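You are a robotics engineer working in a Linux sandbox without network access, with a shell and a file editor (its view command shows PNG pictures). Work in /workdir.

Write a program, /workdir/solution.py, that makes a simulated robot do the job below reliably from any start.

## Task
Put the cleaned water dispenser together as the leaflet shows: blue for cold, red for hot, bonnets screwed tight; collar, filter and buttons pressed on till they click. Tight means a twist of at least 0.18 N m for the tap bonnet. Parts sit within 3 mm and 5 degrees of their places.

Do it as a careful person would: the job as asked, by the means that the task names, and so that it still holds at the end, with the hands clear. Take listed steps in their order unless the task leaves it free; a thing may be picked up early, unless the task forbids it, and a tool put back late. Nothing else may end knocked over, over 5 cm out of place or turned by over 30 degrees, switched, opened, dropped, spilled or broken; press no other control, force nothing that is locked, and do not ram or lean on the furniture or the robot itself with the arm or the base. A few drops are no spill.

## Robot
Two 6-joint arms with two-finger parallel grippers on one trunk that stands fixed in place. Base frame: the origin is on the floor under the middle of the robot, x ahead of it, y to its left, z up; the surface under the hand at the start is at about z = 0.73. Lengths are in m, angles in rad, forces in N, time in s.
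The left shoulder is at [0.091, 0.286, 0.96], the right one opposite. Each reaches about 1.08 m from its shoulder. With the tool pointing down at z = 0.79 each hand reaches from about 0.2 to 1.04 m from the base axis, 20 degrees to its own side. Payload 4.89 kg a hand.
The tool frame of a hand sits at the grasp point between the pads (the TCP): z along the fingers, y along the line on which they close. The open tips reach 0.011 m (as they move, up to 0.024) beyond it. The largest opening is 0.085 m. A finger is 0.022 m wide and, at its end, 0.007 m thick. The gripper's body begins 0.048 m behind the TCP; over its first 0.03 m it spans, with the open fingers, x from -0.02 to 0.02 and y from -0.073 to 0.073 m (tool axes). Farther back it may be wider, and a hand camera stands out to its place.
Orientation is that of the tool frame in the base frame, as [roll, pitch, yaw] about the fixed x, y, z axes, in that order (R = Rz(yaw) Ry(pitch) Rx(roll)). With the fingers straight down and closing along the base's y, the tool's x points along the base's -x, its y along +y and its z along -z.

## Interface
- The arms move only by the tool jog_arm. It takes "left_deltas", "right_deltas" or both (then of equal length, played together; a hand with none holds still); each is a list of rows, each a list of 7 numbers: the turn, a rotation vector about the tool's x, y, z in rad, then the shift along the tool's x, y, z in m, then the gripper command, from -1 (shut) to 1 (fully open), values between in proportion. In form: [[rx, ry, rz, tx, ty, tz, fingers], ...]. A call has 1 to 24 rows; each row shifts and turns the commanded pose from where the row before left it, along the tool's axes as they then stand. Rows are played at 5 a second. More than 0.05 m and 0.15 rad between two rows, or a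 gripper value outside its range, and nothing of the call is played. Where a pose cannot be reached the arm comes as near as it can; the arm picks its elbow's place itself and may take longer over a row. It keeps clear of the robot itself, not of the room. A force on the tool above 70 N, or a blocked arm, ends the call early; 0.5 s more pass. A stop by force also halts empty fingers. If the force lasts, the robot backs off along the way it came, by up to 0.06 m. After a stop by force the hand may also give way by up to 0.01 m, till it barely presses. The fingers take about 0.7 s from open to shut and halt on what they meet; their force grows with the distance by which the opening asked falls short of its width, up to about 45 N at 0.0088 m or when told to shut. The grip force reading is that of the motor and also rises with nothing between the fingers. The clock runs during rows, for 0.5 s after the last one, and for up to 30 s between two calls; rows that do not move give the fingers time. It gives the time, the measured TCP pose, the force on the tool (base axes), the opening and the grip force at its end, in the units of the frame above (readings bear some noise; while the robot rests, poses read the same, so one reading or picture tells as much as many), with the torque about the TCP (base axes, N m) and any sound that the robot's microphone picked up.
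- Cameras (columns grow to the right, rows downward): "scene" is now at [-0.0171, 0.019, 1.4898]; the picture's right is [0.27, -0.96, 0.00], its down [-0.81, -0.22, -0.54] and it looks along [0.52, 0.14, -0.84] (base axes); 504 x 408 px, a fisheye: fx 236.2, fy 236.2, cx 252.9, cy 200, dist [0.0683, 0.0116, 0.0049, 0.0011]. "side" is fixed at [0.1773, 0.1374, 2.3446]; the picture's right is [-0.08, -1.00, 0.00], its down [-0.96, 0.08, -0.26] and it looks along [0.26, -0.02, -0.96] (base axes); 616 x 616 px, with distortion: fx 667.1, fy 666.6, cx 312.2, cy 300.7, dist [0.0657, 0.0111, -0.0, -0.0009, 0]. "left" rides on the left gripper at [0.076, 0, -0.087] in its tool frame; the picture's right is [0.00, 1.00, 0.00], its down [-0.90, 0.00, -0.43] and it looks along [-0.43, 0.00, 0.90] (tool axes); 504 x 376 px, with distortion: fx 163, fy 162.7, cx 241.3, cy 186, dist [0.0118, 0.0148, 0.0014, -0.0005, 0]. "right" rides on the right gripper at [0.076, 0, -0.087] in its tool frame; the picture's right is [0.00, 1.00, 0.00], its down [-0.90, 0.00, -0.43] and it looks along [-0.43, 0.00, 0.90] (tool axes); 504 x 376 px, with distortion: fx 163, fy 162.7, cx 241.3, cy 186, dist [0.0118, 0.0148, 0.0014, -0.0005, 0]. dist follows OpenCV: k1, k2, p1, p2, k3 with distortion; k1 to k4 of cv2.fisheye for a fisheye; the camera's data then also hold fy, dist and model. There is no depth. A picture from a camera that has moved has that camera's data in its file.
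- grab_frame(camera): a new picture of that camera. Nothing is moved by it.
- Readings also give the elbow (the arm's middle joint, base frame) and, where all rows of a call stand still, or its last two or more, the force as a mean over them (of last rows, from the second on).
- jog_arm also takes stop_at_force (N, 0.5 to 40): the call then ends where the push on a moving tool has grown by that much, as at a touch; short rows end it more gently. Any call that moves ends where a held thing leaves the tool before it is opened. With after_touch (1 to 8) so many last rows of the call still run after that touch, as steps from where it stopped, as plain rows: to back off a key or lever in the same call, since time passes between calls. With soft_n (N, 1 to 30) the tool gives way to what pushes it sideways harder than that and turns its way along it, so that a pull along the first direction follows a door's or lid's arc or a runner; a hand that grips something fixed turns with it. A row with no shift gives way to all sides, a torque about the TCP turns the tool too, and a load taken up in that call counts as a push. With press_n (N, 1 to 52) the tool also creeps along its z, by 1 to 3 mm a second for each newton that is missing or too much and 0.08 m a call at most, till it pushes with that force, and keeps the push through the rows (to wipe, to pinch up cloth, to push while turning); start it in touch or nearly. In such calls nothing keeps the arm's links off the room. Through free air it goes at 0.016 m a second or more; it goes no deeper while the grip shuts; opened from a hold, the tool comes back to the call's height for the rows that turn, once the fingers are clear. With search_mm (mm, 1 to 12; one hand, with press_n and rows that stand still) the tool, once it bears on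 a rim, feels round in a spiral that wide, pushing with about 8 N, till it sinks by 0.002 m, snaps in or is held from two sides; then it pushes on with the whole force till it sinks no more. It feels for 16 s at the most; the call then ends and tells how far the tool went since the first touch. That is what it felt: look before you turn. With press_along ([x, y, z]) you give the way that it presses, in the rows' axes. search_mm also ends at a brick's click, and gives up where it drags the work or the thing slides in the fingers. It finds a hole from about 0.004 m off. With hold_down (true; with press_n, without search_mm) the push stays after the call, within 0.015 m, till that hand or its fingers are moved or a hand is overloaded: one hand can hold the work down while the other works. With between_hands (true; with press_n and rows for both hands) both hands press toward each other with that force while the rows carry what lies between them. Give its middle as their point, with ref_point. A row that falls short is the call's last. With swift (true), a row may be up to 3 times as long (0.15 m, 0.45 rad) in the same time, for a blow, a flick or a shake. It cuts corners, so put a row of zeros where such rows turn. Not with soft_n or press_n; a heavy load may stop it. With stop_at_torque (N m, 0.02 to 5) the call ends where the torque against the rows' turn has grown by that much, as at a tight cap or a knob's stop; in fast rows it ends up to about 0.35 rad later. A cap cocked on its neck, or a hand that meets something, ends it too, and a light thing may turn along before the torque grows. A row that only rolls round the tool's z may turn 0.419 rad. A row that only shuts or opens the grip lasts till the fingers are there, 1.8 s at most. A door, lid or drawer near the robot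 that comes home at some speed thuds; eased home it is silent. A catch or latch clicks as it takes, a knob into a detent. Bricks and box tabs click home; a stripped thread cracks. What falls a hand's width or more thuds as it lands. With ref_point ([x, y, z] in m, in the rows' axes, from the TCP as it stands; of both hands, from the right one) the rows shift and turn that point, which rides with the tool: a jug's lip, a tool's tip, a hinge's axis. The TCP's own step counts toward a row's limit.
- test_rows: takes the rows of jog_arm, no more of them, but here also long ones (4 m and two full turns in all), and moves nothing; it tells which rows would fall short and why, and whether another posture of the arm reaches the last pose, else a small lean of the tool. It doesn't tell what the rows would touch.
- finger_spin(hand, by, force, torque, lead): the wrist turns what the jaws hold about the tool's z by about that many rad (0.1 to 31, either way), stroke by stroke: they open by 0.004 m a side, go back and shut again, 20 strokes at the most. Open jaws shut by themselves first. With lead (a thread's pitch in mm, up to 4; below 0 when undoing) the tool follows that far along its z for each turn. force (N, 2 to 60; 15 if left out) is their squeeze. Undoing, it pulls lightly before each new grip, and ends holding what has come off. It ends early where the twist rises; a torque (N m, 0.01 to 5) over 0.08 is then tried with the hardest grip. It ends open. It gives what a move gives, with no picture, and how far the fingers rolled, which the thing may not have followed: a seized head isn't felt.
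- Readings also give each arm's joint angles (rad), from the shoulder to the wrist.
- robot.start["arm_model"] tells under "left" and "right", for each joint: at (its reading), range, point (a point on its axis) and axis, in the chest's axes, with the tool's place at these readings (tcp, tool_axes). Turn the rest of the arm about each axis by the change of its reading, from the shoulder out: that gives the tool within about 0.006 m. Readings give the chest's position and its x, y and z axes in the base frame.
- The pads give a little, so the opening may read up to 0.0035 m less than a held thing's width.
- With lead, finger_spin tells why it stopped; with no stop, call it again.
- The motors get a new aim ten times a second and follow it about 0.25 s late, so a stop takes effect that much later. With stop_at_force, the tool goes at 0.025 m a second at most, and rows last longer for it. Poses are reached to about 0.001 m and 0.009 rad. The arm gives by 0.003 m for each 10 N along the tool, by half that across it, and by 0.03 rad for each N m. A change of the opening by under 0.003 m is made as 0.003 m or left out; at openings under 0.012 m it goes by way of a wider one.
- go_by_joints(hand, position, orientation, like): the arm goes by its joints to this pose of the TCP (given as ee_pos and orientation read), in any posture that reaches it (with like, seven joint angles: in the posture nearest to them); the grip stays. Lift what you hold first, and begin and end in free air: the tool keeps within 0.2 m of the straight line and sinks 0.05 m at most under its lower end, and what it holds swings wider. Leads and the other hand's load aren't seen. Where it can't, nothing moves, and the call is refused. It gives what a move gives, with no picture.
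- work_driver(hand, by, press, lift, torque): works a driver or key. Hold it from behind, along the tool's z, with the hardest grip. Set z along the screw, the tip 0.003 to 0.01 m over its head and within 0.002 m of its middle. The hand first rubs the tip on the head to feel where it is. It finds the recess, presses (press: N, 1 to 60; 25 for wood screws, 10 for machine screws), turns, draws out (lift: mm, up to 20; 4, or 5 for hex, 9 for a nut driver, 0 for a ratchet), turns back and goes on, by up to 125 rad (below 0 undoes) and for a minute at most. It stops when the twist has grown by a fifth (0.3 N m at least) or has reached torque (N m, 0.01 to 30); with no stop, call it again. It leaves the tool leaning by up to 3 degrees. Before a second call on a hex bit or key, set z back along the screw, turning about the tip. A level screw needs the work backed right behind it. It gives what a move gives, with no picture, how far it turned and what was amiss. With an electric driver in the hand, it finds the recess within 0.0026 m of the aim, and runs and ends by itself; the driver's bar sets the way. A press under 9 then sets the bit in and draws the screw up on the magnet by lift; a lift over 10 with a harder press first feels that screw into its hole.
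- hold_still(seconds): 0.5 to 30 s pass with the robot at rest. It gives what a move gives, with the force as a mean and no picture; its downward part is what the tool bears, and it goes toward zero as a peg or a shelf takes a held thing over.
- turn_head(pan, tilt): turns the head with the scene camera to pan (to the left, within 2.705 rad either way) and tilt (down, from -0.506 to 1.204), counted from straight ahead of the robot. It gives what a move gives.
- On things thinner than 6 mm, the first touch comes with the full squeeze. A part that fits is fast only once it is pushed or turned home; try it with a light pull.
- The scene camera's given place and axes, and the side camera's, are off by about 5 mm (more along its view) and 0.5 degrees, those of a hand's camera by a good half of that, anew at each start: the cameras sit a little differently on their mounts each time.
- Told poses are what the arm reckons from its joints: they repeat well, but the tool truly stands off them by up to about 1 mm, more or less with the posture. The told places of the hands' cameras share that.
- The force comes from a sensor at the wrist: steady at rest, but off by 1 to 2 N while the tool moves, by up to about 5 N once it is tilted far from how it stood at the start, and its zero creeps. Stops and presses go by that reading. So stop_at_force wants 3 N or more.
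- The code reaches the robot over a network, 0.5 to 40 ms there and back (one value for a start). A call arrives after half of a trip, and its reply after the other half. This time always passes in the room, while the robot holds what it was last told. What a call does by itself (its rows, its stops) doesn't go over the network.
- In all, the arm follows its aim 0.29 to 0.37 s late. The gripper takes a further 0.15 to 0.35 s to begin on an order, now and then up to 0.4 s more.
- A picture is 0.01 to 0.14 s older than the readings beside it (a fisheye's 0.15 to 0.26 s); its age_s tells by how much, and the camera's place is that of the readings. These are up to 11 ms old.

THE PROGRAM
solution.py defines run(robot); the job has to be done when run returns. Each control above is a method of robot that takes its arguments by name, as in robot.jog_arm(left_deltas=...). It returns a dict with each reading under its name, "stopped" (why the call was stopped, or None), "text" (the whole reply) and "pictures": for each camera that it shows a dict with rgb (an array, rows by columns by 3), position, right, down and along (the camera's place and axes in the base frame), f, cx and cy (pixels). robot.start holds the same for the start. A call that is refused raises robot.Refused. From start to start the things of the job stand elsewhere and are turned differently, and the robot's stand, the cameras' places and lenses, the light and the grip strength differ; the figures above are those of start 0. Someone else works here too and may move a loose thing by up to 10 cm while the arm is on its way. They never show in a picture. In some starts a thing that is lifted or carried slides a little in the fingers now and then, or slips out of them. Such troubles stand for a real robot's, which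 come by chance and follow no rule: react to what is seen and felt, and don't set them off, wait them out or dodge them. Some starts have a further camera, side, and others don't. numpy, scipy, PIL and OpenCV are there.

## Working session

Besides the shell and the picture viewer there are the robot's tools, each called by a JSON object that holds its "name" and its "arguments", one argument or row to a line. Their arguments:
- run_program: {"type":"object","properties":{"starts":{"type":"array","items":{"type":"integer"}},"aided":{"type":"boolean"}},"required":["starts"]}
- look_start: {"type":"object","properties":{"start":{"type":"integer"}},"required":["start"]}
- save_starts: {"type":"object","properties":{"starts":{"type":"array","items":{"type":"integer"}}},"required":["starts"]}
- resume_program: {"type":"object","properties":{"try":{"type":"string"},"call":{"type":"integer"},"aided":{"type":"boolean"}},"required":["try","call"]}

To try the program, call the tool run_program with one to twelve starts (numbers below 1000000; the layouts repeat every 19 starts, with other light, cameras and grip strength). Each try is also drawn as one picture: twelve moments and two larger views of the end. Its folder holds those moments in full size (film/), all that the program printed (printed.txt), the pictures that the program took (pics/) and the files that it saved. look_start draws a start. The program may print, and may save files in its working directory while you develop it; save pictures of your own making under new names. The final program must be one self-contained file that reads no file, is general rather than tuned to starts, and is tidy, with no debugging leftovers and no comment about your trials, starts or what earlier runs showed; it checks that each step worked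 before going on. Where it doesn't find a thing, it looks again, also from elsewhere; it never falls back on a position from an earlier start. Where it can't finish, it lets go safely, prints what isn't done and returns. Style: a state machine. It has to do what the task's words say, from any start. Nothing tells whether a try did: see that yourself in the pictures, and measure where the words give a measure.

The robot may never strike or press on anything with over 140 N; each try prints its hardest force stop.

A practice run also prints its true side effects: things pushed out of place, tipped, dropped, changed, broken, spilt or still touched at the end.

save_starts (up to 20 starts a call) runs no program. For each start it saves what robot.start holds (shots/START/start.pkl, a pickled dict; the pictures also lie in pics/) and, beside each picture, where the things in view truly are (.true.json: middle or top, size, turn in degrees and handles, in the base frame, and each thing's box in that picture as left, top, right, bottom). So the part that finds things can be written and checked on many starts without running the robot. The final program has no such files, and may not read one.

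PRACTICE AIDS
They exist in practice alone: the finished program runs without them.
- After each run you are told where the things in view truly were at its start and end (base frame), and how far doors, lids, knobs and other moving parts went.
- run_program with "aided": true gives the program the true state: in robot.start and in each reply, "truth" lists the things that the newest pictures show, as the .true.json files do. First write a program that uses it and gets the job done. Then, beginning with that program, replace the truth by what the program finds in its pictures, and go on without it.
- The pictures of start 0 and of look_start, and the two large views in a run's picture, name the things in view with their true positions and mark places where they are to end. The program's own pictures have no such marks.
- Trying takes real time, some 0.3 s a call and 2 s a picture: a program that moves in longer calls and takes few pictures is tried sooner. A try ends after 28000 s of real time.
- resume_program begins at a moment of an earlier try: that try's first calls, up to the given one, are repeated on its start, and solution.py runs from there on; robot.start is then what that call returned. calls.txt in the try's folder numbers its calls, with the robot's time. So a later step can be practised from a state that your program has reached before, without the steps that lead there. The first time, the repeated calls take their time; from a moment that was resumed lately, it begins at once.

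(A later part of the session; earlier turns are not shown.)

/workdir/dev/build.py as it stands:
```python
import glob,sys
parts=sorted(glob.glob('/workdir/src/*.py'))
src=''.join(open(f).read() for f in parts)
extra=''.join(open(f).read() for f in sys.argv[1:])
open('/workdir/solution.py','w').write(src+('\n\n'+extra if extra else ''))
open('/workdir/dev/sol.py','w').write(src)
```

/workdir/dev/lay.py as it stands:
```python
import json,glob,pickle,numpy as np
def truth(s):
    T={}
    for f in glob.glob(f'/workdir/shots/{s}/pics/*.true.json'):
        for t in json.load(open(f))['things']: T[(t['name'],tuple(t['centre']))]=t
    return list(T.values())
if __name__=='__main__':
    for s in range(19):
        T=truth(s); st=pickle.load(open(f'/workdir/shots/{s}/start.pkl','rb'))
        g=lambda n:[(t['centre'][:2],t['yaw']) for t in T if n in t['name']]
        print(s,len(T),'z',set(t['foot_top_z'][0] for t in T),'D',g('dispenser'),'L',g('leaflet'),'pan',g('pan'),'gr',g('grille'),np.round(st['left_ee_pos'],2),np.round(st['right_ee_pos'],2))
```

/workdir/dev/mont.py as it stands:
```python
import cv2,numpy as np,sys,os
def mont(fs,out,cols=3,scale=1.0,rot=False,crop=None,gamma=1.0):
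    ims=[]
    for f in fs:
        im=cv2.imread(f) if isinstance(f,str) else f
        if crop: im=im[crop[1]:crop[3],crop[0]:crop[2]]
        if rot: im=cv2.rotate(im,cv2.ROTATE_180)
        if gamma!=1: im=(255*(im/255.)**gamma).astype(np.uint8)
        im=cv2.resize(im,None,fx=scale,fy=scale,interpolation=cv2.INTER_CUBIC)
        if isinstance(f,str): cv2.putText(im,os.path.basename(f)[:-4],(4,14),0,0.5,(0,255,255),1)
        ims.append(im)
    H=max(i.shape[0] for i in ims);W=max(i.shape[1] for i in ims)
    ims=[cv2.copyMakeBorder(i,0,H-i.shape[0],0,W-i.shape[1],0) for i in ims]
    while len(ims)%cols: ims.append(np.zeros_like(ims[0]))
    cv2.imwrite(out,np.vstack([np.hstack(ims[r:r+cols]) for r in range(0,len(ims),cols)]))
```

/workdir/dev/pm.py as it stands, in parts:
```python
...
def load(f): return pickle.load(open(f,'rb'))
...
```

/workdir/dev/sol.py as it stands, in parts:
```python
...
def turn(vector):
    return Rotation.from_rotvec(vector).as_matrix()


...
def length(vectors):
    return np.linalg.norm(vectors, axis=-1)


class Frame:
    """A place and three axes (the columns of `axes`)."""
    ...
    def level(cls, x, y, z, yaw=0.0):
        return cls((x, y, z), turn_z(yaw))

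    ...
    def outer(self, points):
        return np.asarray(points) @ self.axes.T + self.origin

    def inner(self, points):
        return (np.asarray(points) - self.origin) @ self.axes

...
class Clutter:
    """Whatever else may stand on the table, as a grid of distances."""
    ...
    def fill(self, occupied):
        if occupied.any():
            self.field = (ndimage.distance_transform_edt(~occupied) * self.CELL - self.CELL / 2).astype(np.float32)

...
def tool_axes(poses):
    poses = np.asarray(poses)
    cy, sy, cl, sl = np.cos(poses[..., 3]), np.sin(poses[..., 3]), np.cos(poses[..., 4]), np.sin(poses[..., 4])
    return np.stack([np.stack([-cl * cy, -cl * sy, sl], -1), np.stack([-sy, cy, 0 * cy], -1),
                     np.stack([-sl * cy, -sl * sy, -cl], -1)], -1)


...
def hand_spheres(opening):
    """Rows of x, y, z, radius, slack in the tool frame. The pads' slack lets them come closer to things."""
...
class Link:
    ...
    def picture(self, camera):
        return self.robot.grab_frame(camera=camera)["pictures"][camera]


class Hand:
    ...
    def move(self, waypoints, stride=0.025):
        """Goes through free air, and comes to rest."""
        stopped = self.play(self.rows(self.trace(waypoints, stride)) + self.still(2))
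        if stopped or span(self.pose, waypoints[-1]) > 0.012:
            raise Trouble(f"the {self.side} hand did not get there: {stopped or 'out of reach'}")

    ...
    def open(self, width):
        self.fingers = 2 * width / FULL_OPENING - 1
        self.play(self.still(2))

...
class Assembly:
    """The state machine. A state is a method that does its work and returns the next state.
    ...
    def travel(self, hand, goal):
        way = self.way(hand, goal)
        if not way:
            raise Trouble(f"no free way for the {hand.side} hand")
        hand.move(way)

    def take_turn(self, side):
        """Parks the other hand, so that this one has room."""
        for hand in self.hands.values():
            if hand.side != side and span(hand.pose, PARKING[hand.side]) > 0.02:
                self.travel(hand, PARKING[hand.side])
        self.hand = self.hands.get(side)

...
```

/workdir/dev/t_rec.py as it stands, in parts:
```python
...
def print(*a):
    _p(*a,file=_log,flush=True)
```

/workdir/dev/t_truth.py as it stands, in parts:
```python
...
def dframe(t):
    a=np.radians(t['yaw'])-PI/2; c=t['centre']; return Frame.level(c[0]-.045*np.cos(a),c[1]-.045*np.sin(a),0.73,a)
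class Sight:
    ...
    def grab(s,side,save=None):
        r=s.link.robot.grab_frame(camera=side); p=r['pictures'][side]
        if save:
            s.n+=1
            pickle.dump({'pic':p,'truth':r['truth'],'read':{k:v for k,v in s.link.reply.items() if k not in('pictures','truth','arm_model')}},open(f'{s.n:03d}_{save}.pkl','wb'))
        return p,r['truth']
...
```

View /workdir/tmp/a.png

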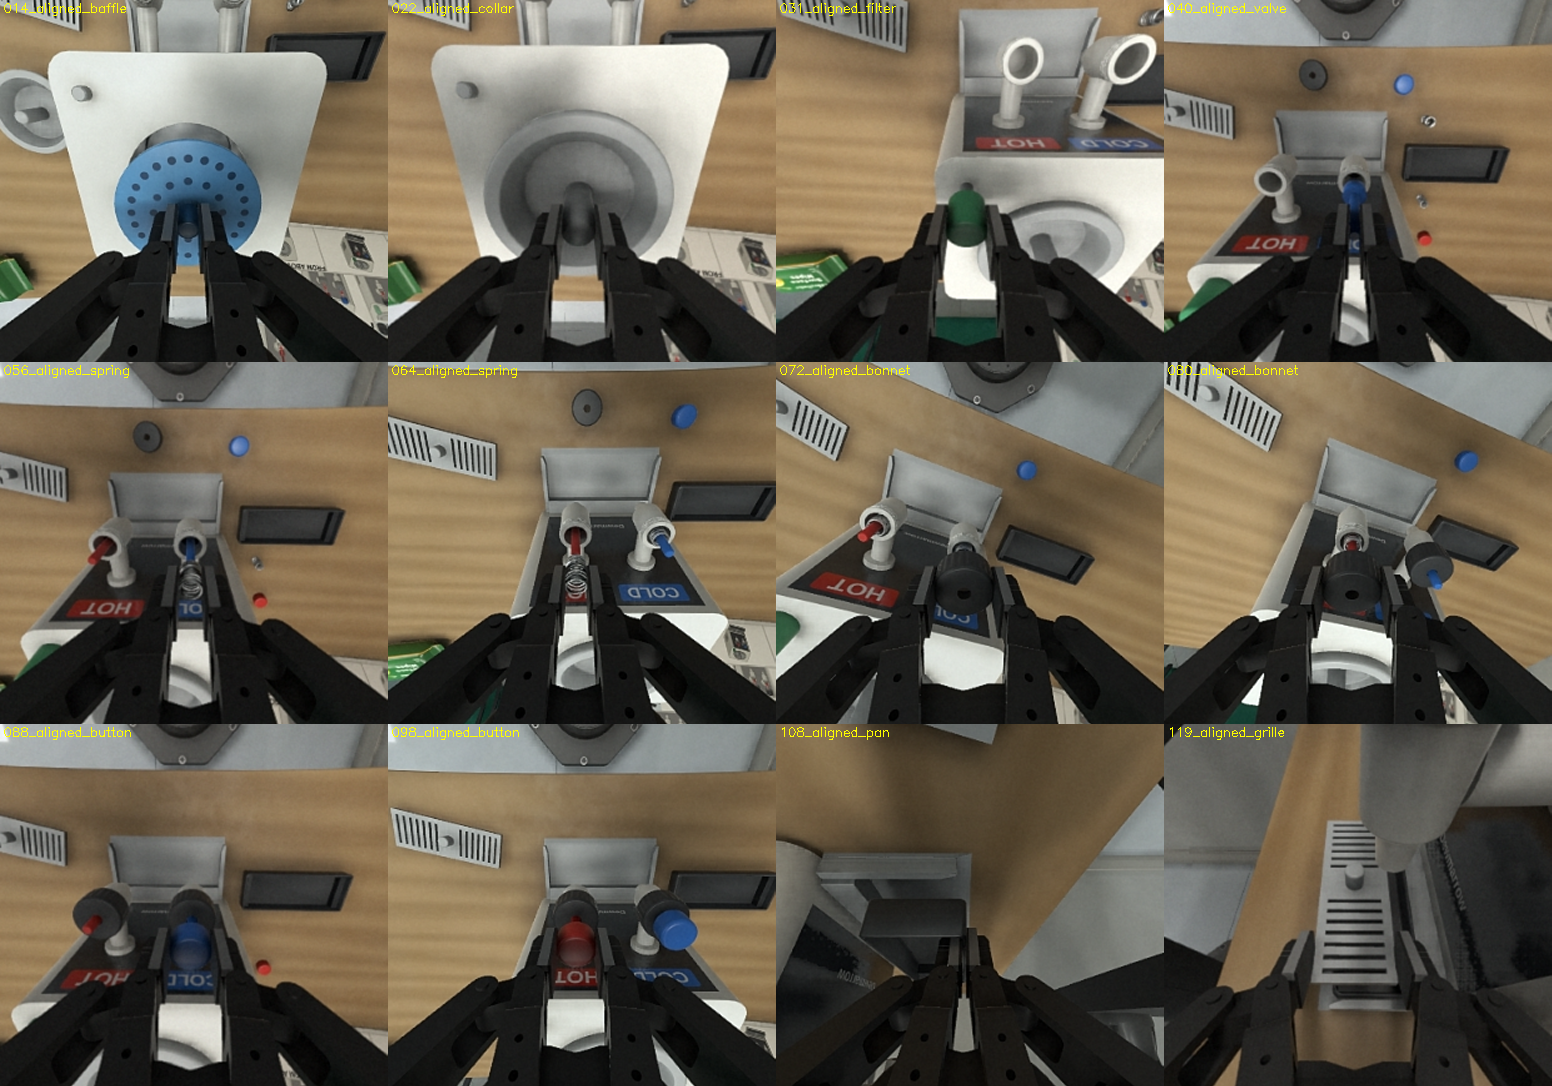

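```bash
cd /workdir; cat > dev/t_collect.py <<'E'
def survey_poses(side):
    sign = 1 if side == "left" else -1
    rows = ((0.36, -0.15), (0.60, 0.0), (0.80, -0.25))
    return [np.array([x, sign * y, 1.12, 0, lean]) for y, order in ((0.40, 1), (0.13, -1)) for x, lean in rows[::order]]
def calibration_poses(dispenser):
    poses = []
    for yaw, lean, x, y, z in ((0, 0, .09, 0, .40), (1.5, 0.2, .09, 0, .38), (-1.5, 0.2, .09, 0, .38), (0, -0.3, .09, 0, .36), (0.8,-0.2,.07,0,.42),(-0.8,-0.2,.07,0,.42)):
        pose = np.array([0, 0, 0, yaw, lean]); axes = tool_axes(pose)
        sight = axes @ (-0.09, 0, 1.0); aim = dispenser.outer((x, y, 0.18))
        camera = aim - sight * (z - 0.18) / abs(sight[2])
        pose[:3] = camera - axes @ (0.076, 0, -0.087); poses.append(pose)
    return poses
def run(robot):
    job=Assembly(robot); s=job.sight; w=job.world; T={}
    w.clutter=Clutter(0.73); occ=np.zeros(Clutter.SHAPE,bool); occ[22:,:,:27]=True; w.clutter.fill(occ)
    for side,hand in job.hands.items():
        job.take_turn(side)
        for pose in survey_poses(side):
            job.travel(hand,pose); p,tr=s.grab(side,'survey_'+side)
            for t in tr: T[t['name']]=t
    w.dispenser=dframe(T['desk water dispenser']); occ[:]=False
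    G=np.stack(np.meshgrid(*[np.arange(n) for n in Clutter.SHAPE],indexing='ij'),-1)*.01+w.clutter.corner
    t=T['leaflet']; L=Frame.level(*t['centre'][:2],0.73,np.radians(t['yaw'])).inner(G); occ|=(abs(L[...,0])<.215)&(abs(L[...,1])<.1)&(L[...,2]<.27); w.clutter.fill(occ)
    for side in ('right','left'):
        job.take_turn(side); hand=job.hand
        for pose in calibration_poses(w.dispenser):
            way=job.way(hand,pose)
            if way: hand.move(way); s.grab(side,'calib_'+side)
            else: print('no way',side,pose)
E
python dev/build.py dev/t_truth.py dev/t_collect.py
```

```text
(no output)
```

{"name": "run_program", "arguments": {
  "starts": [2,3,4,5,8,9,10,11],
  "aided": true
}}

```text
start 2: the program ran to its end; ended at 117 s after 77 calls; force stops 0; side effects: none; picture: runs/020_start2/film.png
truly, at the start (base frame, m): tank baffle middle [0.51, 0.276, 0.756], turned 11.0 degrees; tap valve middle [0.599, -0.203, 0.759], turned -41.0 degrees; tap spring middle [0.285, 0.007, 0.742], turned 79.0 degrees; tap valve middle [0.445, 0.158, 0.759], turned -127.0 degrees; tap spring middle [0.337, 0.126, 0.742], turned 90.0 degrees; drip pan middle [0.361, 0.379, 0.742], turned -180.0 degrees; drip grille middle [0.366, -0.252, 0.741], turned -97.0 degrees; bottle collar middle [0.502, -0.328, 0.758], turned -99.0 degrees; air filter middle [0.268, -0.149, 0.743], turned -13.0 degrees; tap bonnet middle [0.453, -0.154, 0.74], turned 24.0 degrees; tap button middle [0.382, 0.167, 0.738], turned 48.0 degrees; tap bonnet middle [0.355, -0.365, 0.74], turned 23.0 degrees; tap button middle [0.345, -0.134, 0.738], turned 169.0 degrees; desk water dispenser middle [0.47, 0.0, 0.837], turned -90.0 degrees; leaflet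 middle [0.804, 0.27, 0.863], turned -85.0 degrees
truly, at the end (base frame, m): tank baffle middle [0.51, 0.276, 0.756], turned 11.0 degrees; tap valve middle [0.599, -0.203, 0.759], turned -41.0 degrees; tap spring middle [0.285, 0.007, 0.742], turned 79.0 degrees; tap valve middle [0.445, 0.158, 0.759], turned -127.0 degrees; tap spring middle [0.337, 0.126, 0.742], turned 90.0 degrees; drip pan middle [0.361, 0.379, 0.742], turned -180.0 degrees; drip grille middle [0.366, -0.252, 0.741], turned -97.0 degrees; bottle collar middle [0.502, -0.328, 0.758], turned -99.0 degrees; air filter middle [0.268, -0.149, 0.743], turned -13.0 degrees; tap bonnet middle [0.453, -0.154, 0.74], turned 24.0 degrees; tap button middle [0.382, 0.167, 0.738], turned 48.0 degrees; tap bonnet middle [0.355, -0.365, 0.74], turned 23.0 degrees; tap button middle [0.345, -0.134, 0.738], turned 169.0 degrees; desk water dispenser middle [0.47, 0.0, 0.837], turned -90.0 degrees
no way right [0 0 1 0 0]
no way left [0 0 1 0 0]

start 3: the program ran to its end; ended at 99 s after 63 calls; force stops 0; side effects: none; picture: runs/020_start3/film.png
truly, at the start (base frame, m): tank baffle middle [0.709, -0.301, 0.756], turned 6.0 degrees; tap valve middle [0.704, -0.2, 0.759], turned -69.0 degrees; tap spring middle [0.888, -0.293, 0.742], turned 136.0 degrees; tap valve middle [0.647, -0.194, 0.759], turned 77.0 degrees; tap spring middle [0.946, -0.217, 0.742], turned -4.0 degrees; drip pan middle [0.841, -0.471, 0.742], turned 109.0 degrees; drip grille middle [0.887, 0.299, 0.741], turned -16.0 degrees; bottle collar middle [0.706, 0.318, 0.758], turned 168.0 degrees; air filter middle [0.643, 0.184, 0.743], turned -124.0 degrees; tap bonnet middle [0.905, 0.158, 0.74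], turned -35.0 degrees; tap button middle [0.843, -0.237, 0.738], turned -111.0 degrees; tap bonnet middle [0.806, 0.116, 0.74], turned -97.0 degrees; tap button middle [0.86, 0.082, 0.738], turned 117.0 degrees; leaflet middle [0.472, -0.341, 0.863], turned 102.0 degrees; pack of surface wipes middle [0.4, 0.43, 0.756], turned 98.0 degrees; desk water dispenser middle [0.78, -0.05, 0.837], turned 90.0 degrees
truly, at the end (base frame, m): tank baffle middle [0.709, -0.301, 0.756], turned 6.0 degrees; tap valve middle [0.704, -0.2, 0.759], turned -69.0 degrees; tap spring middle [0.888, -0.293, 0.742], turned 136.0 degrees; tap valve middle [0.647, -0.194, 0.759], turned 77.0 degrees; tap spring middle [0.946, -0.217, 0.742], turned -4.0 degrees; drip pan middle [0.841, -0.471, 0.742], turned 109.0 degrees; drip grille middle [0.887, 0.299, 0.741], turned -16.0 degrees; bottle collar middle [0.706, 0.318, 0.758], turned 168.0 degrees; air filter middle [0.643, 0.184, 0.743], turned -124.0 degrees; tap bonnet middle [0.905, 0.158, 0.74], turned -35.0 degrees; tap button middle [0.843, -0.237, 0.738], turned -111.0 degrees; tap bonnet middle [0.806, 0.116, 0.74], turned -97.0 degrees; tap button middle [0.86, 0.082, 0.738], turned 117.0 degrees; desk water dispenser middle [0.78, -0.05, 0.837], turned 90.0 degrees; leaflet middle [0.472, -0.341, 0.863], turned 102.0 degrees
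no way right [0 0 1 0 0]
no way right [0.8 0.  1.  1.5 0.2]
no way left [0 0 1 0 0]
no way left [ 0.8 -0.1  1.  -1.5  0.2]
no way left [ 0.8 -0.   1.1  0.8 -0.2]
no way left [ 0.8 -0.1  1.1 -0.8 -0.2]

start 4: the program ran to its end; ended at 75 s after 52 calls; force stops 0; side effects: none; picture: runs/020_start4/film.png
truly, at the start (base frame, m): tank baffle middle [0.774, -0.162, 0.756], turned 42.0 degrees; tap valve middle [0.889, 0.44, 0.759], turned 113.0 degrees; tap spring middle [0.637, 0.004, 0.742], turned 97.0 degrees; tap valve middle [0.912, -0.16, 0.759], turned -158.0 degrees; tap spring middle [0.995, -0.044, 0.742], turned -156.0 degrees; drip pan middle [0.834, -0.331, 0.742], turned -175.0 degrees; drip grille middle [0.922, 0.292, 0.741], turned 88.0 degrees; bottle collar middle [0.663, 0.491, 0.758], turned -9.0 degrees; air filter middle [1.008, 0.142, 0.743], turned 34.0 degrees; tap bonnet middle [0.709, 0.241, 0.74], turned -129.0 degrees; tap button middle [0.948, -0.028, 0.738], turned -170.0 degrees; tap bonnet middle [0.745, 0.31, 0.74], turned -27.0 degrees; tap button middle [0.543, 0.285, 0.738], turned -26.0 degrees; leaflet middle [0.484, -0.243, 0.863], turned 85.0 degrees; desk water dispenser middle [0.83, 0.1, 0.837], turned 90.0 degrees
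truly, at the end (base frame, m): tank baffle middle [0.774, -0.162, 0.756], turned 42.0 degrees; tap valve middle [0.889, 0.44, 0.759], turned 113.0 degrees; tap spring middle [0.637, 0.004, 0.742], turned 97.0 degrees; tap valve middle [0.912, -0.16, 0.759], turned -158.0 degrees; tap spring middle [0.995, -0.044, 0.742], turned -156.0 degrees; drip pan middle [0.834, -0.331, 0.742], turned -175.0 degrees; drip grille middle [0.922, 0.292, 0.741], turned 88.0 degrees; bottle collar middle [0.663, 0.491, 0.758], turned -9.0 degrees; air filter middle [1.008, 0.142, 0.743], turned 34.0 degrees; tap bonnet middle [0.709, 0.241, 0.74], turned -129.0 degrees; tap button middle [0.948, -0.028, 0.738], turned -170.0 degrees; tap bonnet middle [0.745, 0.31, 0.74], turned -27.0 degrees; tap button middle [0.543, 0.285, 0.738], turned -26.0 degrees; desk water dispenser middle [0.83, 0.1, 0.837], turned 90.0 degrees; leaflet middle [0.484, -0.243, 0.863], turned 85.0 degrees
no way right [0 0 1 0 0]
no way right [0.9 0.2 1.  1.5 0.2]
no way right [ 0.9  0.   1.  -1.5  0.2]
no way right [ 0.9  0.1  1.   0.  -0.3]
no way right [ 0.9  0.1  1.1  0.8 -0.2]
no way right [ 0.9  0.1  1.1 -0.8 -0.2]
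no way left [0 0 1 0 0]
no way left [ 0.9  0.   1.  -1.5  0.2]
no way left [ 0.9  0.1  1.1  0.8 -0.2]

start 5: the program ran to its end; ended at 105 s after 70 calls; force stops 0; side effects: none; picture: runs/020_start5/film.png
truly, at the start (base frame, m): tank baffle middle [0.639, -0.42, 0.756], turned -153.0 degrees; tap valve middle [0.743, 0.237, 0.759], turned 63.0 degrees; tap spring middle [0.763, -0.336, 0.742], turned -177.0 degrees; tap valve middle [0.631, -0.327, 0.759], turned 97.0 degrees; tap spring middle [0.666, -0.558, 0.742], turned 77.0 degrees; drip pan middle [0.832, -0.474, 0.742], turned -121.0 degrees; drip grille middle [0.858, 0.15, 0.741], turned -139.0 degrees; bottle collar middle [0.62, 0.165, 0.758], turned 59.0 degrees; air filter middle [0.836, 0.038, 0.743], turned 124.0 degrees; tap bonnet middle [0.757, 0.31, 0.74], turned -113.0 degrees; tap button middle [0.763, -0.235, 0.738], turned -125.0 degrees; tap bonnet middle [0.575, 0.317, 0.74], turned -102.0 degrees; tap button middle [0.601, 0.024, 0.738], turned 93.0 degrees; desk water dispenser middle [0.73, -0.1, 0.837], turned 90.0 degrees; leaflet middle [0.409, -0.428, 0.863], turned 84.0 degrees
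truly, at the end (base frame, m): tank baffle middle [0.639, -0.42, 0.756], turned -153.0 degrees; tap valve middle [0.743, 0.237, 0.759], turned 63.0 degrees; tap spring middle [0.763, -0.336, 0.742], turned -177.0 degrees; tap valve middle [0.631, -0.327, 0.759], turned 97.0 degrees; tap spring middle [0.666, -0.558, 0.742], turned 77.0 degrees; drip pan middle [0.832, -0.474, 0.742], turned -121.0 degrees; drip grille middle [0.858, 0.15, 0.741], turned -139.0 degrees; bottle collar middle [0.62, 0.165, 0.758], turned 59.0 degrees; air filter middle [0.836, 0.038, 0.743], turned 124.0 degrees; tap bonnet middle [0.757, 0.31, 0.74], turned -113.0 degrees; tap button middle [0.763, -0.235, 0.738], turned -125.0 degrees; tap bonnet middle [0.575, 0.317, 0.74], turned -102.0 degrees; tap button middle [0.601, 0.024, 0.738], turned 93.0 degrees; desk water dispenser middle [0.73, -0.1, 0.837], turned 90.0 degrees; leaflet middle [0.409, -0.428, 0.863], turned 84.0 degrees
no way right [0 0 1 0 0]
no way left [0 0 1 0 0]
no way left [ 0.8 -0.2  1.  -1.5  0.2]
no way left [ 0.8 -0.1  1.1  0.8 -0.2]

start 8: the program ran to its end; ended at 115 s after 77 calls; force stops 0; side effects: none; picture: runs/020_start8/film.png
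truly, at the start (base frame, m): tank baffle middle [0.635, 0.306, 0.756], turned -86.0 degrees; tap valve middle [0.586, -0.057, 0.759], turned 42.0 degrees; tap valve middle [0.545, 0.361, 0.759], turned 152.0 degrees; tap spring middle [0.497, 0.271, 0.742], turned 110.0 degrees; drip pan middle [0.442, 0.49, 0.742], turned -106.0 degrees; drip grille middle [0.418, -0.148, 0.741], turned -97.0 degrees; bottle collar middle [0.75, -0.183, 0.758], turned -91.0 degrees; air filter middle [0.561, -0.263, 0.743], turned 21.0 degrees; tap bonnet middle [0.593, -0.11, 0.74], turned 174.0 degrees; tap button middle [0.446, 0.281, 0.738], turned -171.0 degrees; tap bonnet middle [0.496, -0.197, 0.74], turned -40.0 degrees; tap button middle [0.417, -0.299, 0.738], turned 22.0 degrees; desk water dispenser middle [0.57, 0.1, 0.837], turned -90.0 degrees; leaflet middle [0.853, 0.488, 0.863], turned -79.0 degrees
truly, at the end (base frame, m): tank baffle middle [0.635, 0.306, 0.756], turned -86.0 degrees; tap valve middle [0.586, -0.057, 0.759], turned 42.0 degrees; tap valve middle [0.545, 0.361, 0.759], turned 152.0 degrees; tap spring middle [0.497, 0.271, 0.742], turned 110.0 degrees; drip pan middle [0.442, 0.49, 0.742], turned -106.0 degrees; drip grille middle [0.418, -0.148, 0.741], turned -97.0 degrees; bottle collar middle [0.75, -0.183, 0.758], turned -91.0 degrees; air filter middle [0.561, -0.263, 0.743], turned 21.0 degrees; tap bonnet middle [0.593, -0.11, 0.74], turned 174.0 degrees; tap button middle [0.446, 0.281, 0.738], turned -171.0 degrees; tap bonnet middle [0.496, -0.197, 0.74], turned -40.0 degrees; tap button middle [0.417, -0.299, 0.738], turned 22.0 degrees; desk water dispenser middle [0.57, 0.1, 0.837], turned -90.0 degrees
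no way right [0 0 1 0 0]
no way left [0 0 1 0 0]

start 9: the program ran to its end; ended at 118 s after 77 calls; force stops 0; side effects: none; picture: runs/020_start9/film.png
truly, at the start (base frame, m): tank baffle middle [0.612, 0.352, 0.756], turned -122.0 degrees; tap valve middle [0.55, -0.278, 0.759], turned -152.0 degrees; tap spring middle [0.482, 0.49, 0.742], turned 16.0 degrees; tap valve middle [0.412, 0.52, 0.759], turned -43.0 degrees; tap spring middle [0.634, 0.244, 0.742], turned -126.0 degrees; drip pan middle [0.413, 0.329, 0.742], turned -80.0 degrees; drip grille middle [0.418, -0.162, 0.741], turned -90.0 degrees; bottle collar middle [0.673, -0.214, 0.758], turned -172.0 degrees; air filter middle [0.693, -0.08, 0.743], turned -175.0 degrees; tap bonnet middle [0.589, -0.072, 0.74], turned -175.0 degrees; tap button middle [0.511, 0.262, 0.738], turned -79.0 degrees; tap bonnet middle [0.479, -0.09, 0.74], turned 9.0 degrees; tap button middle [0.485, -0.18, 0.738], turned 176.0 degrees; desk water dispenser middle [0.57, 0.1, 0.837], turned -90.0 degrees; leaflet middle [0.832, 0.481, 0.863], turned -94.0 degrees
truly, at the end (base frame, m): tank baffle middle [0.612, 0.352, 0.756], turned -122.0 degrees; tap valve middle [0.55, -0.278, 0.759], turned -152.0 degrees; tap spring middle [0.482, 0.49, 0.742], turned 16.0 degrees; tap valve middle [0.412, 0.52, 0.759], turned -43.0 degrees; tap spring middle [0.634, 0.244, 0.742], turned -126.0 degrees; drip pan middle [0.413, 0.329, 0.742], turned -80.0 degrees; drip grille middle [0.418, -0.162, 0.741], turned -90.0 degrees; bottle collar middle [0.673, -0.214, 0.758], turned -172.0 degrees; air filter middle [0.693, -0.08, 0.743], turned -175.0 degrees; tap bonnet middle [0.589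, -0.072, 0.74], turned -175.0 degrees; tap button middle [0.511, 0.262, 0.738], turned -79.0 degrees; tap bonnet middle [0.479, -0.09, 0.74], turned 9.0 degrees; tap button middle [0.485, -0.18, 0.738], turned 176.0 degrees; desk water dispenser middle [0.57, 0.1, 0.837], turned -90.0 degrees
no way right [0 0 1 0 0]
no way left [0 0 1 0 0]

start 10: the program ran to its end; ended at 113 s after 77 calls; force stops 0; side effects: none; picture: runs/020_start10/film.png
truly, at the start (base frame, m): tank baffle middle [0.594, 0.197, 0.756], turned -67.0 degrees; tap valve middle [0.805, -0.178, 0.759], turned -30.0 degrees; tap spring middle [0.32, 0.311, 0.742], turned 68.0 degrees; tap valve middle [0.545, 0.104, 0.759], turned 106.0 degrees; tap spring middle [0.735, 0.051, 0.742], turned 155.0 degrees; drip pan middle [0.444, 0.164, 0.742], turned 128.0 degrees; drip grille middle [0.408, -0.258, 0.741], turned 94.0 degrees; bottle collar middle [0.619, -0.439, 0.758], turned 19.0 degrees; air filter middle [0.639, -0.207, 0.743], turned -34.0 degrees; tap bonnet middle [0.604, -0.282, 0.74], turned 2.0 degrees; tap button middle [0.398, 0.344, 0.738], turned -150.0 degrees; tap bonnet middle [0.456, -0.408, 0.74], turned -52.0 degrees; tap button middle [0.327, -0.131, 0.738], turned 21.0 degrees; desk water dispenser middle [0.52, -0.05, 0.837], turned -90.0 degrees; leaflet middle [0.838, 0.338, 0.863], turned -81.0 degrees; pack of surface wipes middle [0.9, -0.53, 0.756], turned -82.0 degrees
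truly, at the end (base frame, m): tank baffle middle [0.594, 0.197, 0.756], turned -67.0 degrees; tap valve middle [0.805, -0.178, 0.759], turned -30.0 degrees; tap spring middle [0.32, 0.311, 0.742], turned 68.0 degrees; tap valve middle [0.545, 0.104, 0.759], turned 106.0 degrees; drip pan middle [0.444, 0.164, 0.742], turned 128.0 degrees; drip grille middle [0.408, -0.258, 0.741], turned 94.0 degrees; bottle collar middle [0.619, -0.439, 0.758], turned 19.0 degrees; air filter middle [0.639, -0.207, 0.743], turned -34.0 degrees; tap bonnet middle [0.604, -0.282, 0.74], turned 2.0 degrees; tap button middle [0.398, 0.344, 0.738], turned -150.0 degrees; tap bonnet middle [0.456, -0.408, 0.74], turned -52.0 degrees; tap button middle [0.327, -0.131, 0.738], turned 21.0 degrees; desk water dispenser middle [0.52, -0.05, 0.837], turned -90.0 degrees
no way right [0 0 1 0 0]
no way left [0 0 1 0 0]

start 11: the program ran to its end; ended at 109 s after 73 calls; force stops 0; side effects: none; picture: runs/020_start11/film.png
truly, at the start (base frame, m): tank baffle middle [0.796, 0.451, 0.756], turned 16.0 degrees; tap valve middle [0.499, 0.194, 0.759], turned 97.0 degrees; tap spring middle [0.74, 0.222, 0.742], turned 147.0 degrees; tap valve middle [0.49, -0.058, 0.759], turned 106.0 degrees; tap spring middle [0.849, 0.039, 0.742], turned 65.0 degrees; drip pan middle [0.585, 0.477, 0.742], turned -33.0 degrees; drip grille middle [0.522, -0.245, 0.741], turned -109.0 degrees; bottle collar middle [0.821, -0.195, 0.758], turned 111.0 degrees; air filter middle [0.944, 0.025, 0.743], turned 46.0 degrees; tap bonnet middle [0.665, -0.317, 0.74], turned 174.0 degrees; tap button middle [0.884, 0.142, 0.738], turned 74.0 degrees; tap bonnet middle [0.586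, -0.066, 0.74], turned -146.0 degrees; tap button middle [0.504, -0.124, 0.738], turned -137.0 degrees; desk water dispenser middle [0.67, 0.1, 0.837], turned -90.0 degrees
truly, at the end (base frame, m): tank baffle middle [0.796, 0.451, 0.756], turned 16.0 degrees; tap valve middle [0.499, 0.194, 0.759], turned 97.0 degrees; tap spring middle [0.74, 0.222, 0.742], turned 147.0 degrees; tap valve middle [0.49, -0.058, 0.759], turned 106.0 degrees; tap spring middle [0.849, 0.039, 0.742], turned 65.0 degrees; drip pan middle [0.585, 0.477, 0.742], turned -33.0 degrees; drip grille middle [0.522, -0.245, 0.741], turned -109.0 degrees; bottle collar middle [0.821, -0.195, 0.758], turned 111.0 degrees; air filter middle [0.944, 0.025, 0.743], turned 46.0 degrees; tap bonnet middle [0.665, -0.317, 0.74], turned 174.0 degrees; tap button middle [0.884, 0.142, 0.738], turned 74.0 degrees; tap bonnet middle [0.586, -0.066, 0.74], turned -146.0 degrees; tap button middle [0.504, -0.124, 0.738], turned -137.0 degrees; desk water dispenser middle [0.67, 0.1, 0.837], turned -90.0 degrees
no way right [0 0 1 0 0]
no way right [0.6 0.2 1.  1.5 0.2]
no way left [0 0 1 0 0]
```

```bash
cd /workdir; cat > src/f1_view.py <<'E'


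# ------------------------------------------------------------------------------------------------
# Pictures
# ------------------------------------------------------------------------------------------------

def sample(image, pixels):
    """The image at these pixels (columns, rows), interpolated; zero outside."""
    flat = np.asarray(pixels, np.float32).reshape(-1, 2)
    padded = np.resize(flat, (len(flat) // 1024 + 1, 1024, 2))
    values = cv2.remap(image, padded, None, cv2.INTER_LINEAR).reshape(-1, *image.shape[2:])
    return values[:len(flat)].reshape(pixels.shape[:-1] + image.shape[2:])


def paint_hull(image, pixels):
    hull = cv2.convexHull(np.round(np.clip(pixels, -4000, 4000) * 16).astype(np.int32))
    cv2.fillConvexPoly(image, hull, 1, cv2.LINE_8, 4)


class View:
    """A picture of a hand camera. `mount` corrects the camera's told place: a shift and a turn, in its axes."""

    def __init__(self, picture, tool, opening, mount):
        axes = np.array([picture["right"], picture["down"], picture["along"]]).T
        self.told = Frame(picture["position"], Rotation.from_matrix(axes).as_matrix())
        self.mount = mount
        self.focal = np.array([picture["f"], picture.get("fy", picture["f"])])
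        self.centre = np.array([picture["cx"], picture["cy"]])
        self.distortion = np.r_[picture.get("dist", []), np.zeros(5)][:5]
        self.rgb = picture["rgb"].astype(np.float32)
        self.clear = self.unhidden(tool, opening)

    @property
    def camera(self):
        return self.told @ Frame(self.mount[:3], turn(self.mount[3:]))

    def project(self, points):
        """Pixels of the points; those that the lens cannot see come out far off the picture."""
        local = self.camera.inner(points)
        depth = np.maximum(local[..., 2], np.hypot(local[..., 0], local[..., 1]) / 2.5 + 1e-9)
        x, y = local[..., 0] / depth, local[..., 1] / depth
        k1, k2, p1, p2, k3 = self.distortion
        r = x * x + y * y
        gain = 1 + r * (k1 + r * (k2 + r * k3))
        bent = np.stack([x * gain + 2 * p1 * x * y + p2 * (r + 2 * x * x),
                         y * gain + 2 * p2 * x * y + p1 * (r + 2 * y * y)], -1)
        return bent * self.focal + self.centre

    def unhidden(self, tool, opening):
        """1 where the picture shows something other than the hand itself."""
        hidden = np.zeros(self.rgb.shape[:2], np.uint8)
        ball = np.vstack([np.eye(3), -np.eye(3), (np.indices((2, 2, 2)).reshape(3, -1).T * 2 - 1) / np.sqrt(3)])
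        for *centre, radius, _ in hand_spheres(round(opening, 3))[:-11]:
            paint_hull(hidden, self.project(tool.outer(centre + ball * (radius + 0.002))))
        hidden = np.maximum.accumulate(hidden, axis=0)
        hidden[:2] = hidden[:, :2] = hidden[:, -2:] = 1
        return (1 - hidden).astype(np.float32)
E
python dev/build.py; cat > dev/vlib.py <<'E'
from sol import *
import pickle,glob,os,time,sys
from mont import mont
from lay import truth
np.set_printoptions(precision=2,suppress=True,linewidth=170)
def load_view(f,mounts):
    d=pickle.load(open(f,'rb')); p=d['pic']; r=d['read']
    side=min(('left','right'),key=lambda h:length(np.array(r[h+'_ee_pos'])-p['position']))
    tool=Frame(r[side+'_ee_pos'],Rotation.from_euler('xyz',r[side+'_orientation']).as_matrix())
    v=View(p,tool,r[side+'_gripper_width'],mounts[side]); v.side=side; v.truth=d.get('truth'); v.name=os.path.basename(f)[:-4]; v.tool=tool; v.read=r
    return v
def load_run(d,pat='*'):
    mounts={h:np.zeros(6) for h in ('left','right')}
    return [load_view(f,mounts) for f in sorted(glob.glob(f'/workdir/runs/{d}/{pat}.pkl'))],mounts
def bgr(v): return v.rgb[...,::-1].astype(np.uint8).copy()
def outline(im,mask,col):
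    c,_=cv2.findContours((mask>0.5).astype(np.uint8),cv2.RETR_LIST,cv2.CHAIN_APPROX_NONE); cv2.drawContours(im,c,-1,col,1); return im
def show(ims,cols,scale=1.0): mont(ims,'/workdir/tmp/a.png',cols,scale)
E
cd dev; python -c "
from vlib import *
V,m=load_run('020_start4','*survey*')
show([outline(bgr(v),v.clear,(0,255,0)) for v in V],3,1.0)"
```

```text
(no output)
```

View /workdir/tmp/a.png

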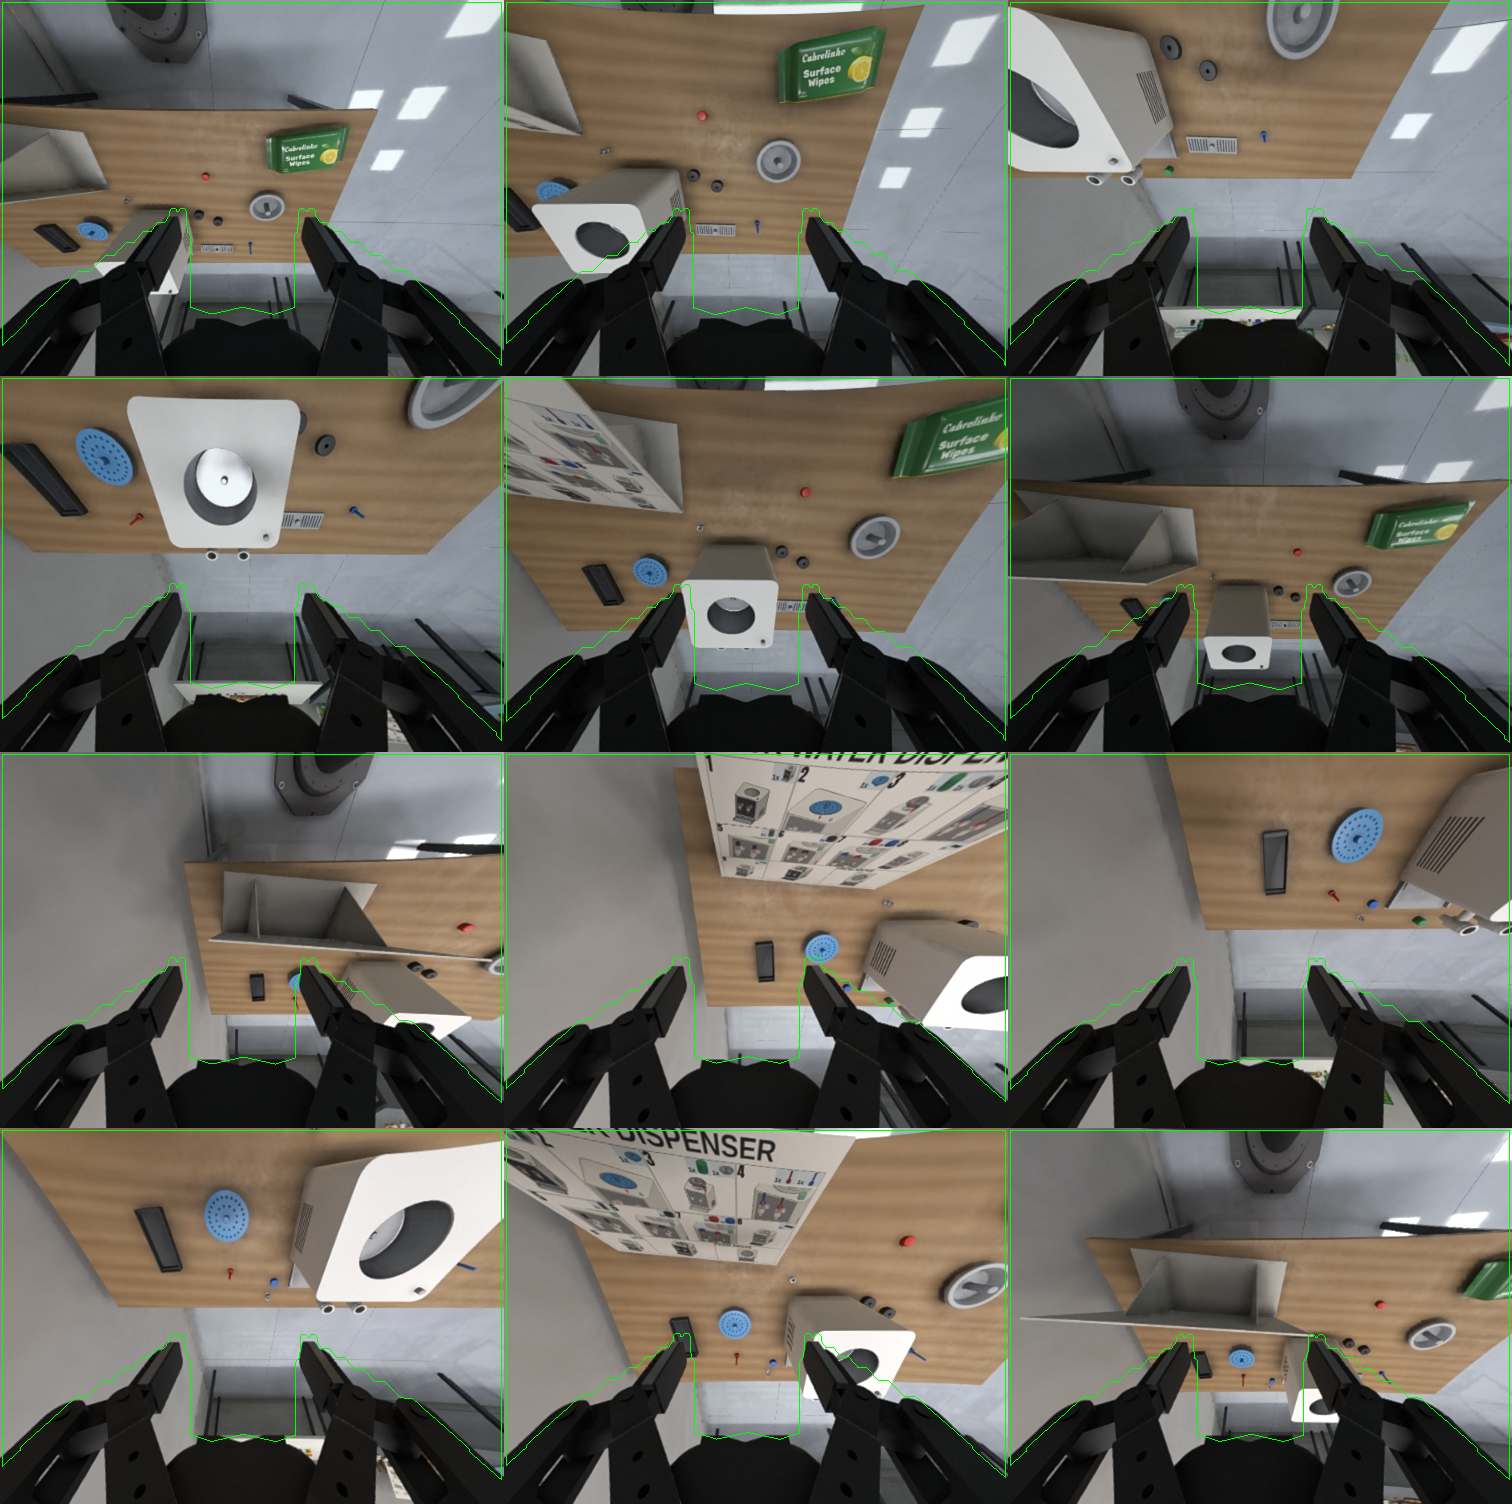

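```bash
cd /workdir/dev; cat > m5.py <<'E'
from vlib import *
ims=[]
for d,k in (('020_start4',3),('020_start9',4),('020_start2',5),('020_start11',4),('020_start8',10),('020_start10',4)):
    V,m=load_run(d,'*survey*'); v=V[k]
    L=np.log(cv2.GaussianBlur(v.rgb,(0,0),0.6)+6); a=L[...,0]-L[...,1]; b=L[...,1]-L[...,2]
    w=(a+b>0.4)&(a>.1)&(b>.1)&(v.clear>0); a0,b0=np.median(a[w]),np.median(b[w])
    br=(v.rgb.min(-1)>150)&(v.clear>0)
    print(d,'wood',round(a0,2),round(b0,2),'sd',np.percentile(a[w],[5,95]),np.percentile(b[w],[5,95]),'white',np.median(a[br]).round(2),np.median(b[br]).round(2),'lum',np.median(v.rgb[w],0))
    s=(a+b)/(a0+b0); t=(a*b0-b*a0)/(a0+b0)
    ims+=[bgr(v)[:260],cv2.applyColorMap(np.clip(s*200,0,255).astype(np.uint8),cv2.COLORMAP_JET)[:260],cv2.applyColorMap(np.clip(128+t*800,0,255).astype(np.uint8),cv2.COLORMAP_JET)[:260]]
show(ims,3)
E
python m5.py
```

```text
020_start4 wood 0.18 0.26 sd [0.16 0.2 ] [0.23 0.3 ] white -0.01 -0.0 lum [121. 100.  76.]
020_start9 wood 0.15 0.28 sd [0.14 0.17] [0.26 0.3 ] white -0.04 -0.0 lum [120. 102.  75.]
020_start2 wood 0.17 0.24 sd [0.15 0.19] [0.22 0.26] white -0.04 -0.06 lum [121. 101.  78.]
020_start11 wood 0.16 0.25 sd [0.15 0.18] [0.24 0.27] white -0.06 -0.08 lum [161. 136. 104.]
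020_start8 wood 0.15 0.28 sd [0.13 0.18] [0.25 0.32] white -0.04 0.0 lum [113.  96.  71.]
020_start10 wood 0.17 0.25 sd [0.16 0.19] [0.23 0.27] white -0.03 -0.03 lum [109.  90.  69.]
```

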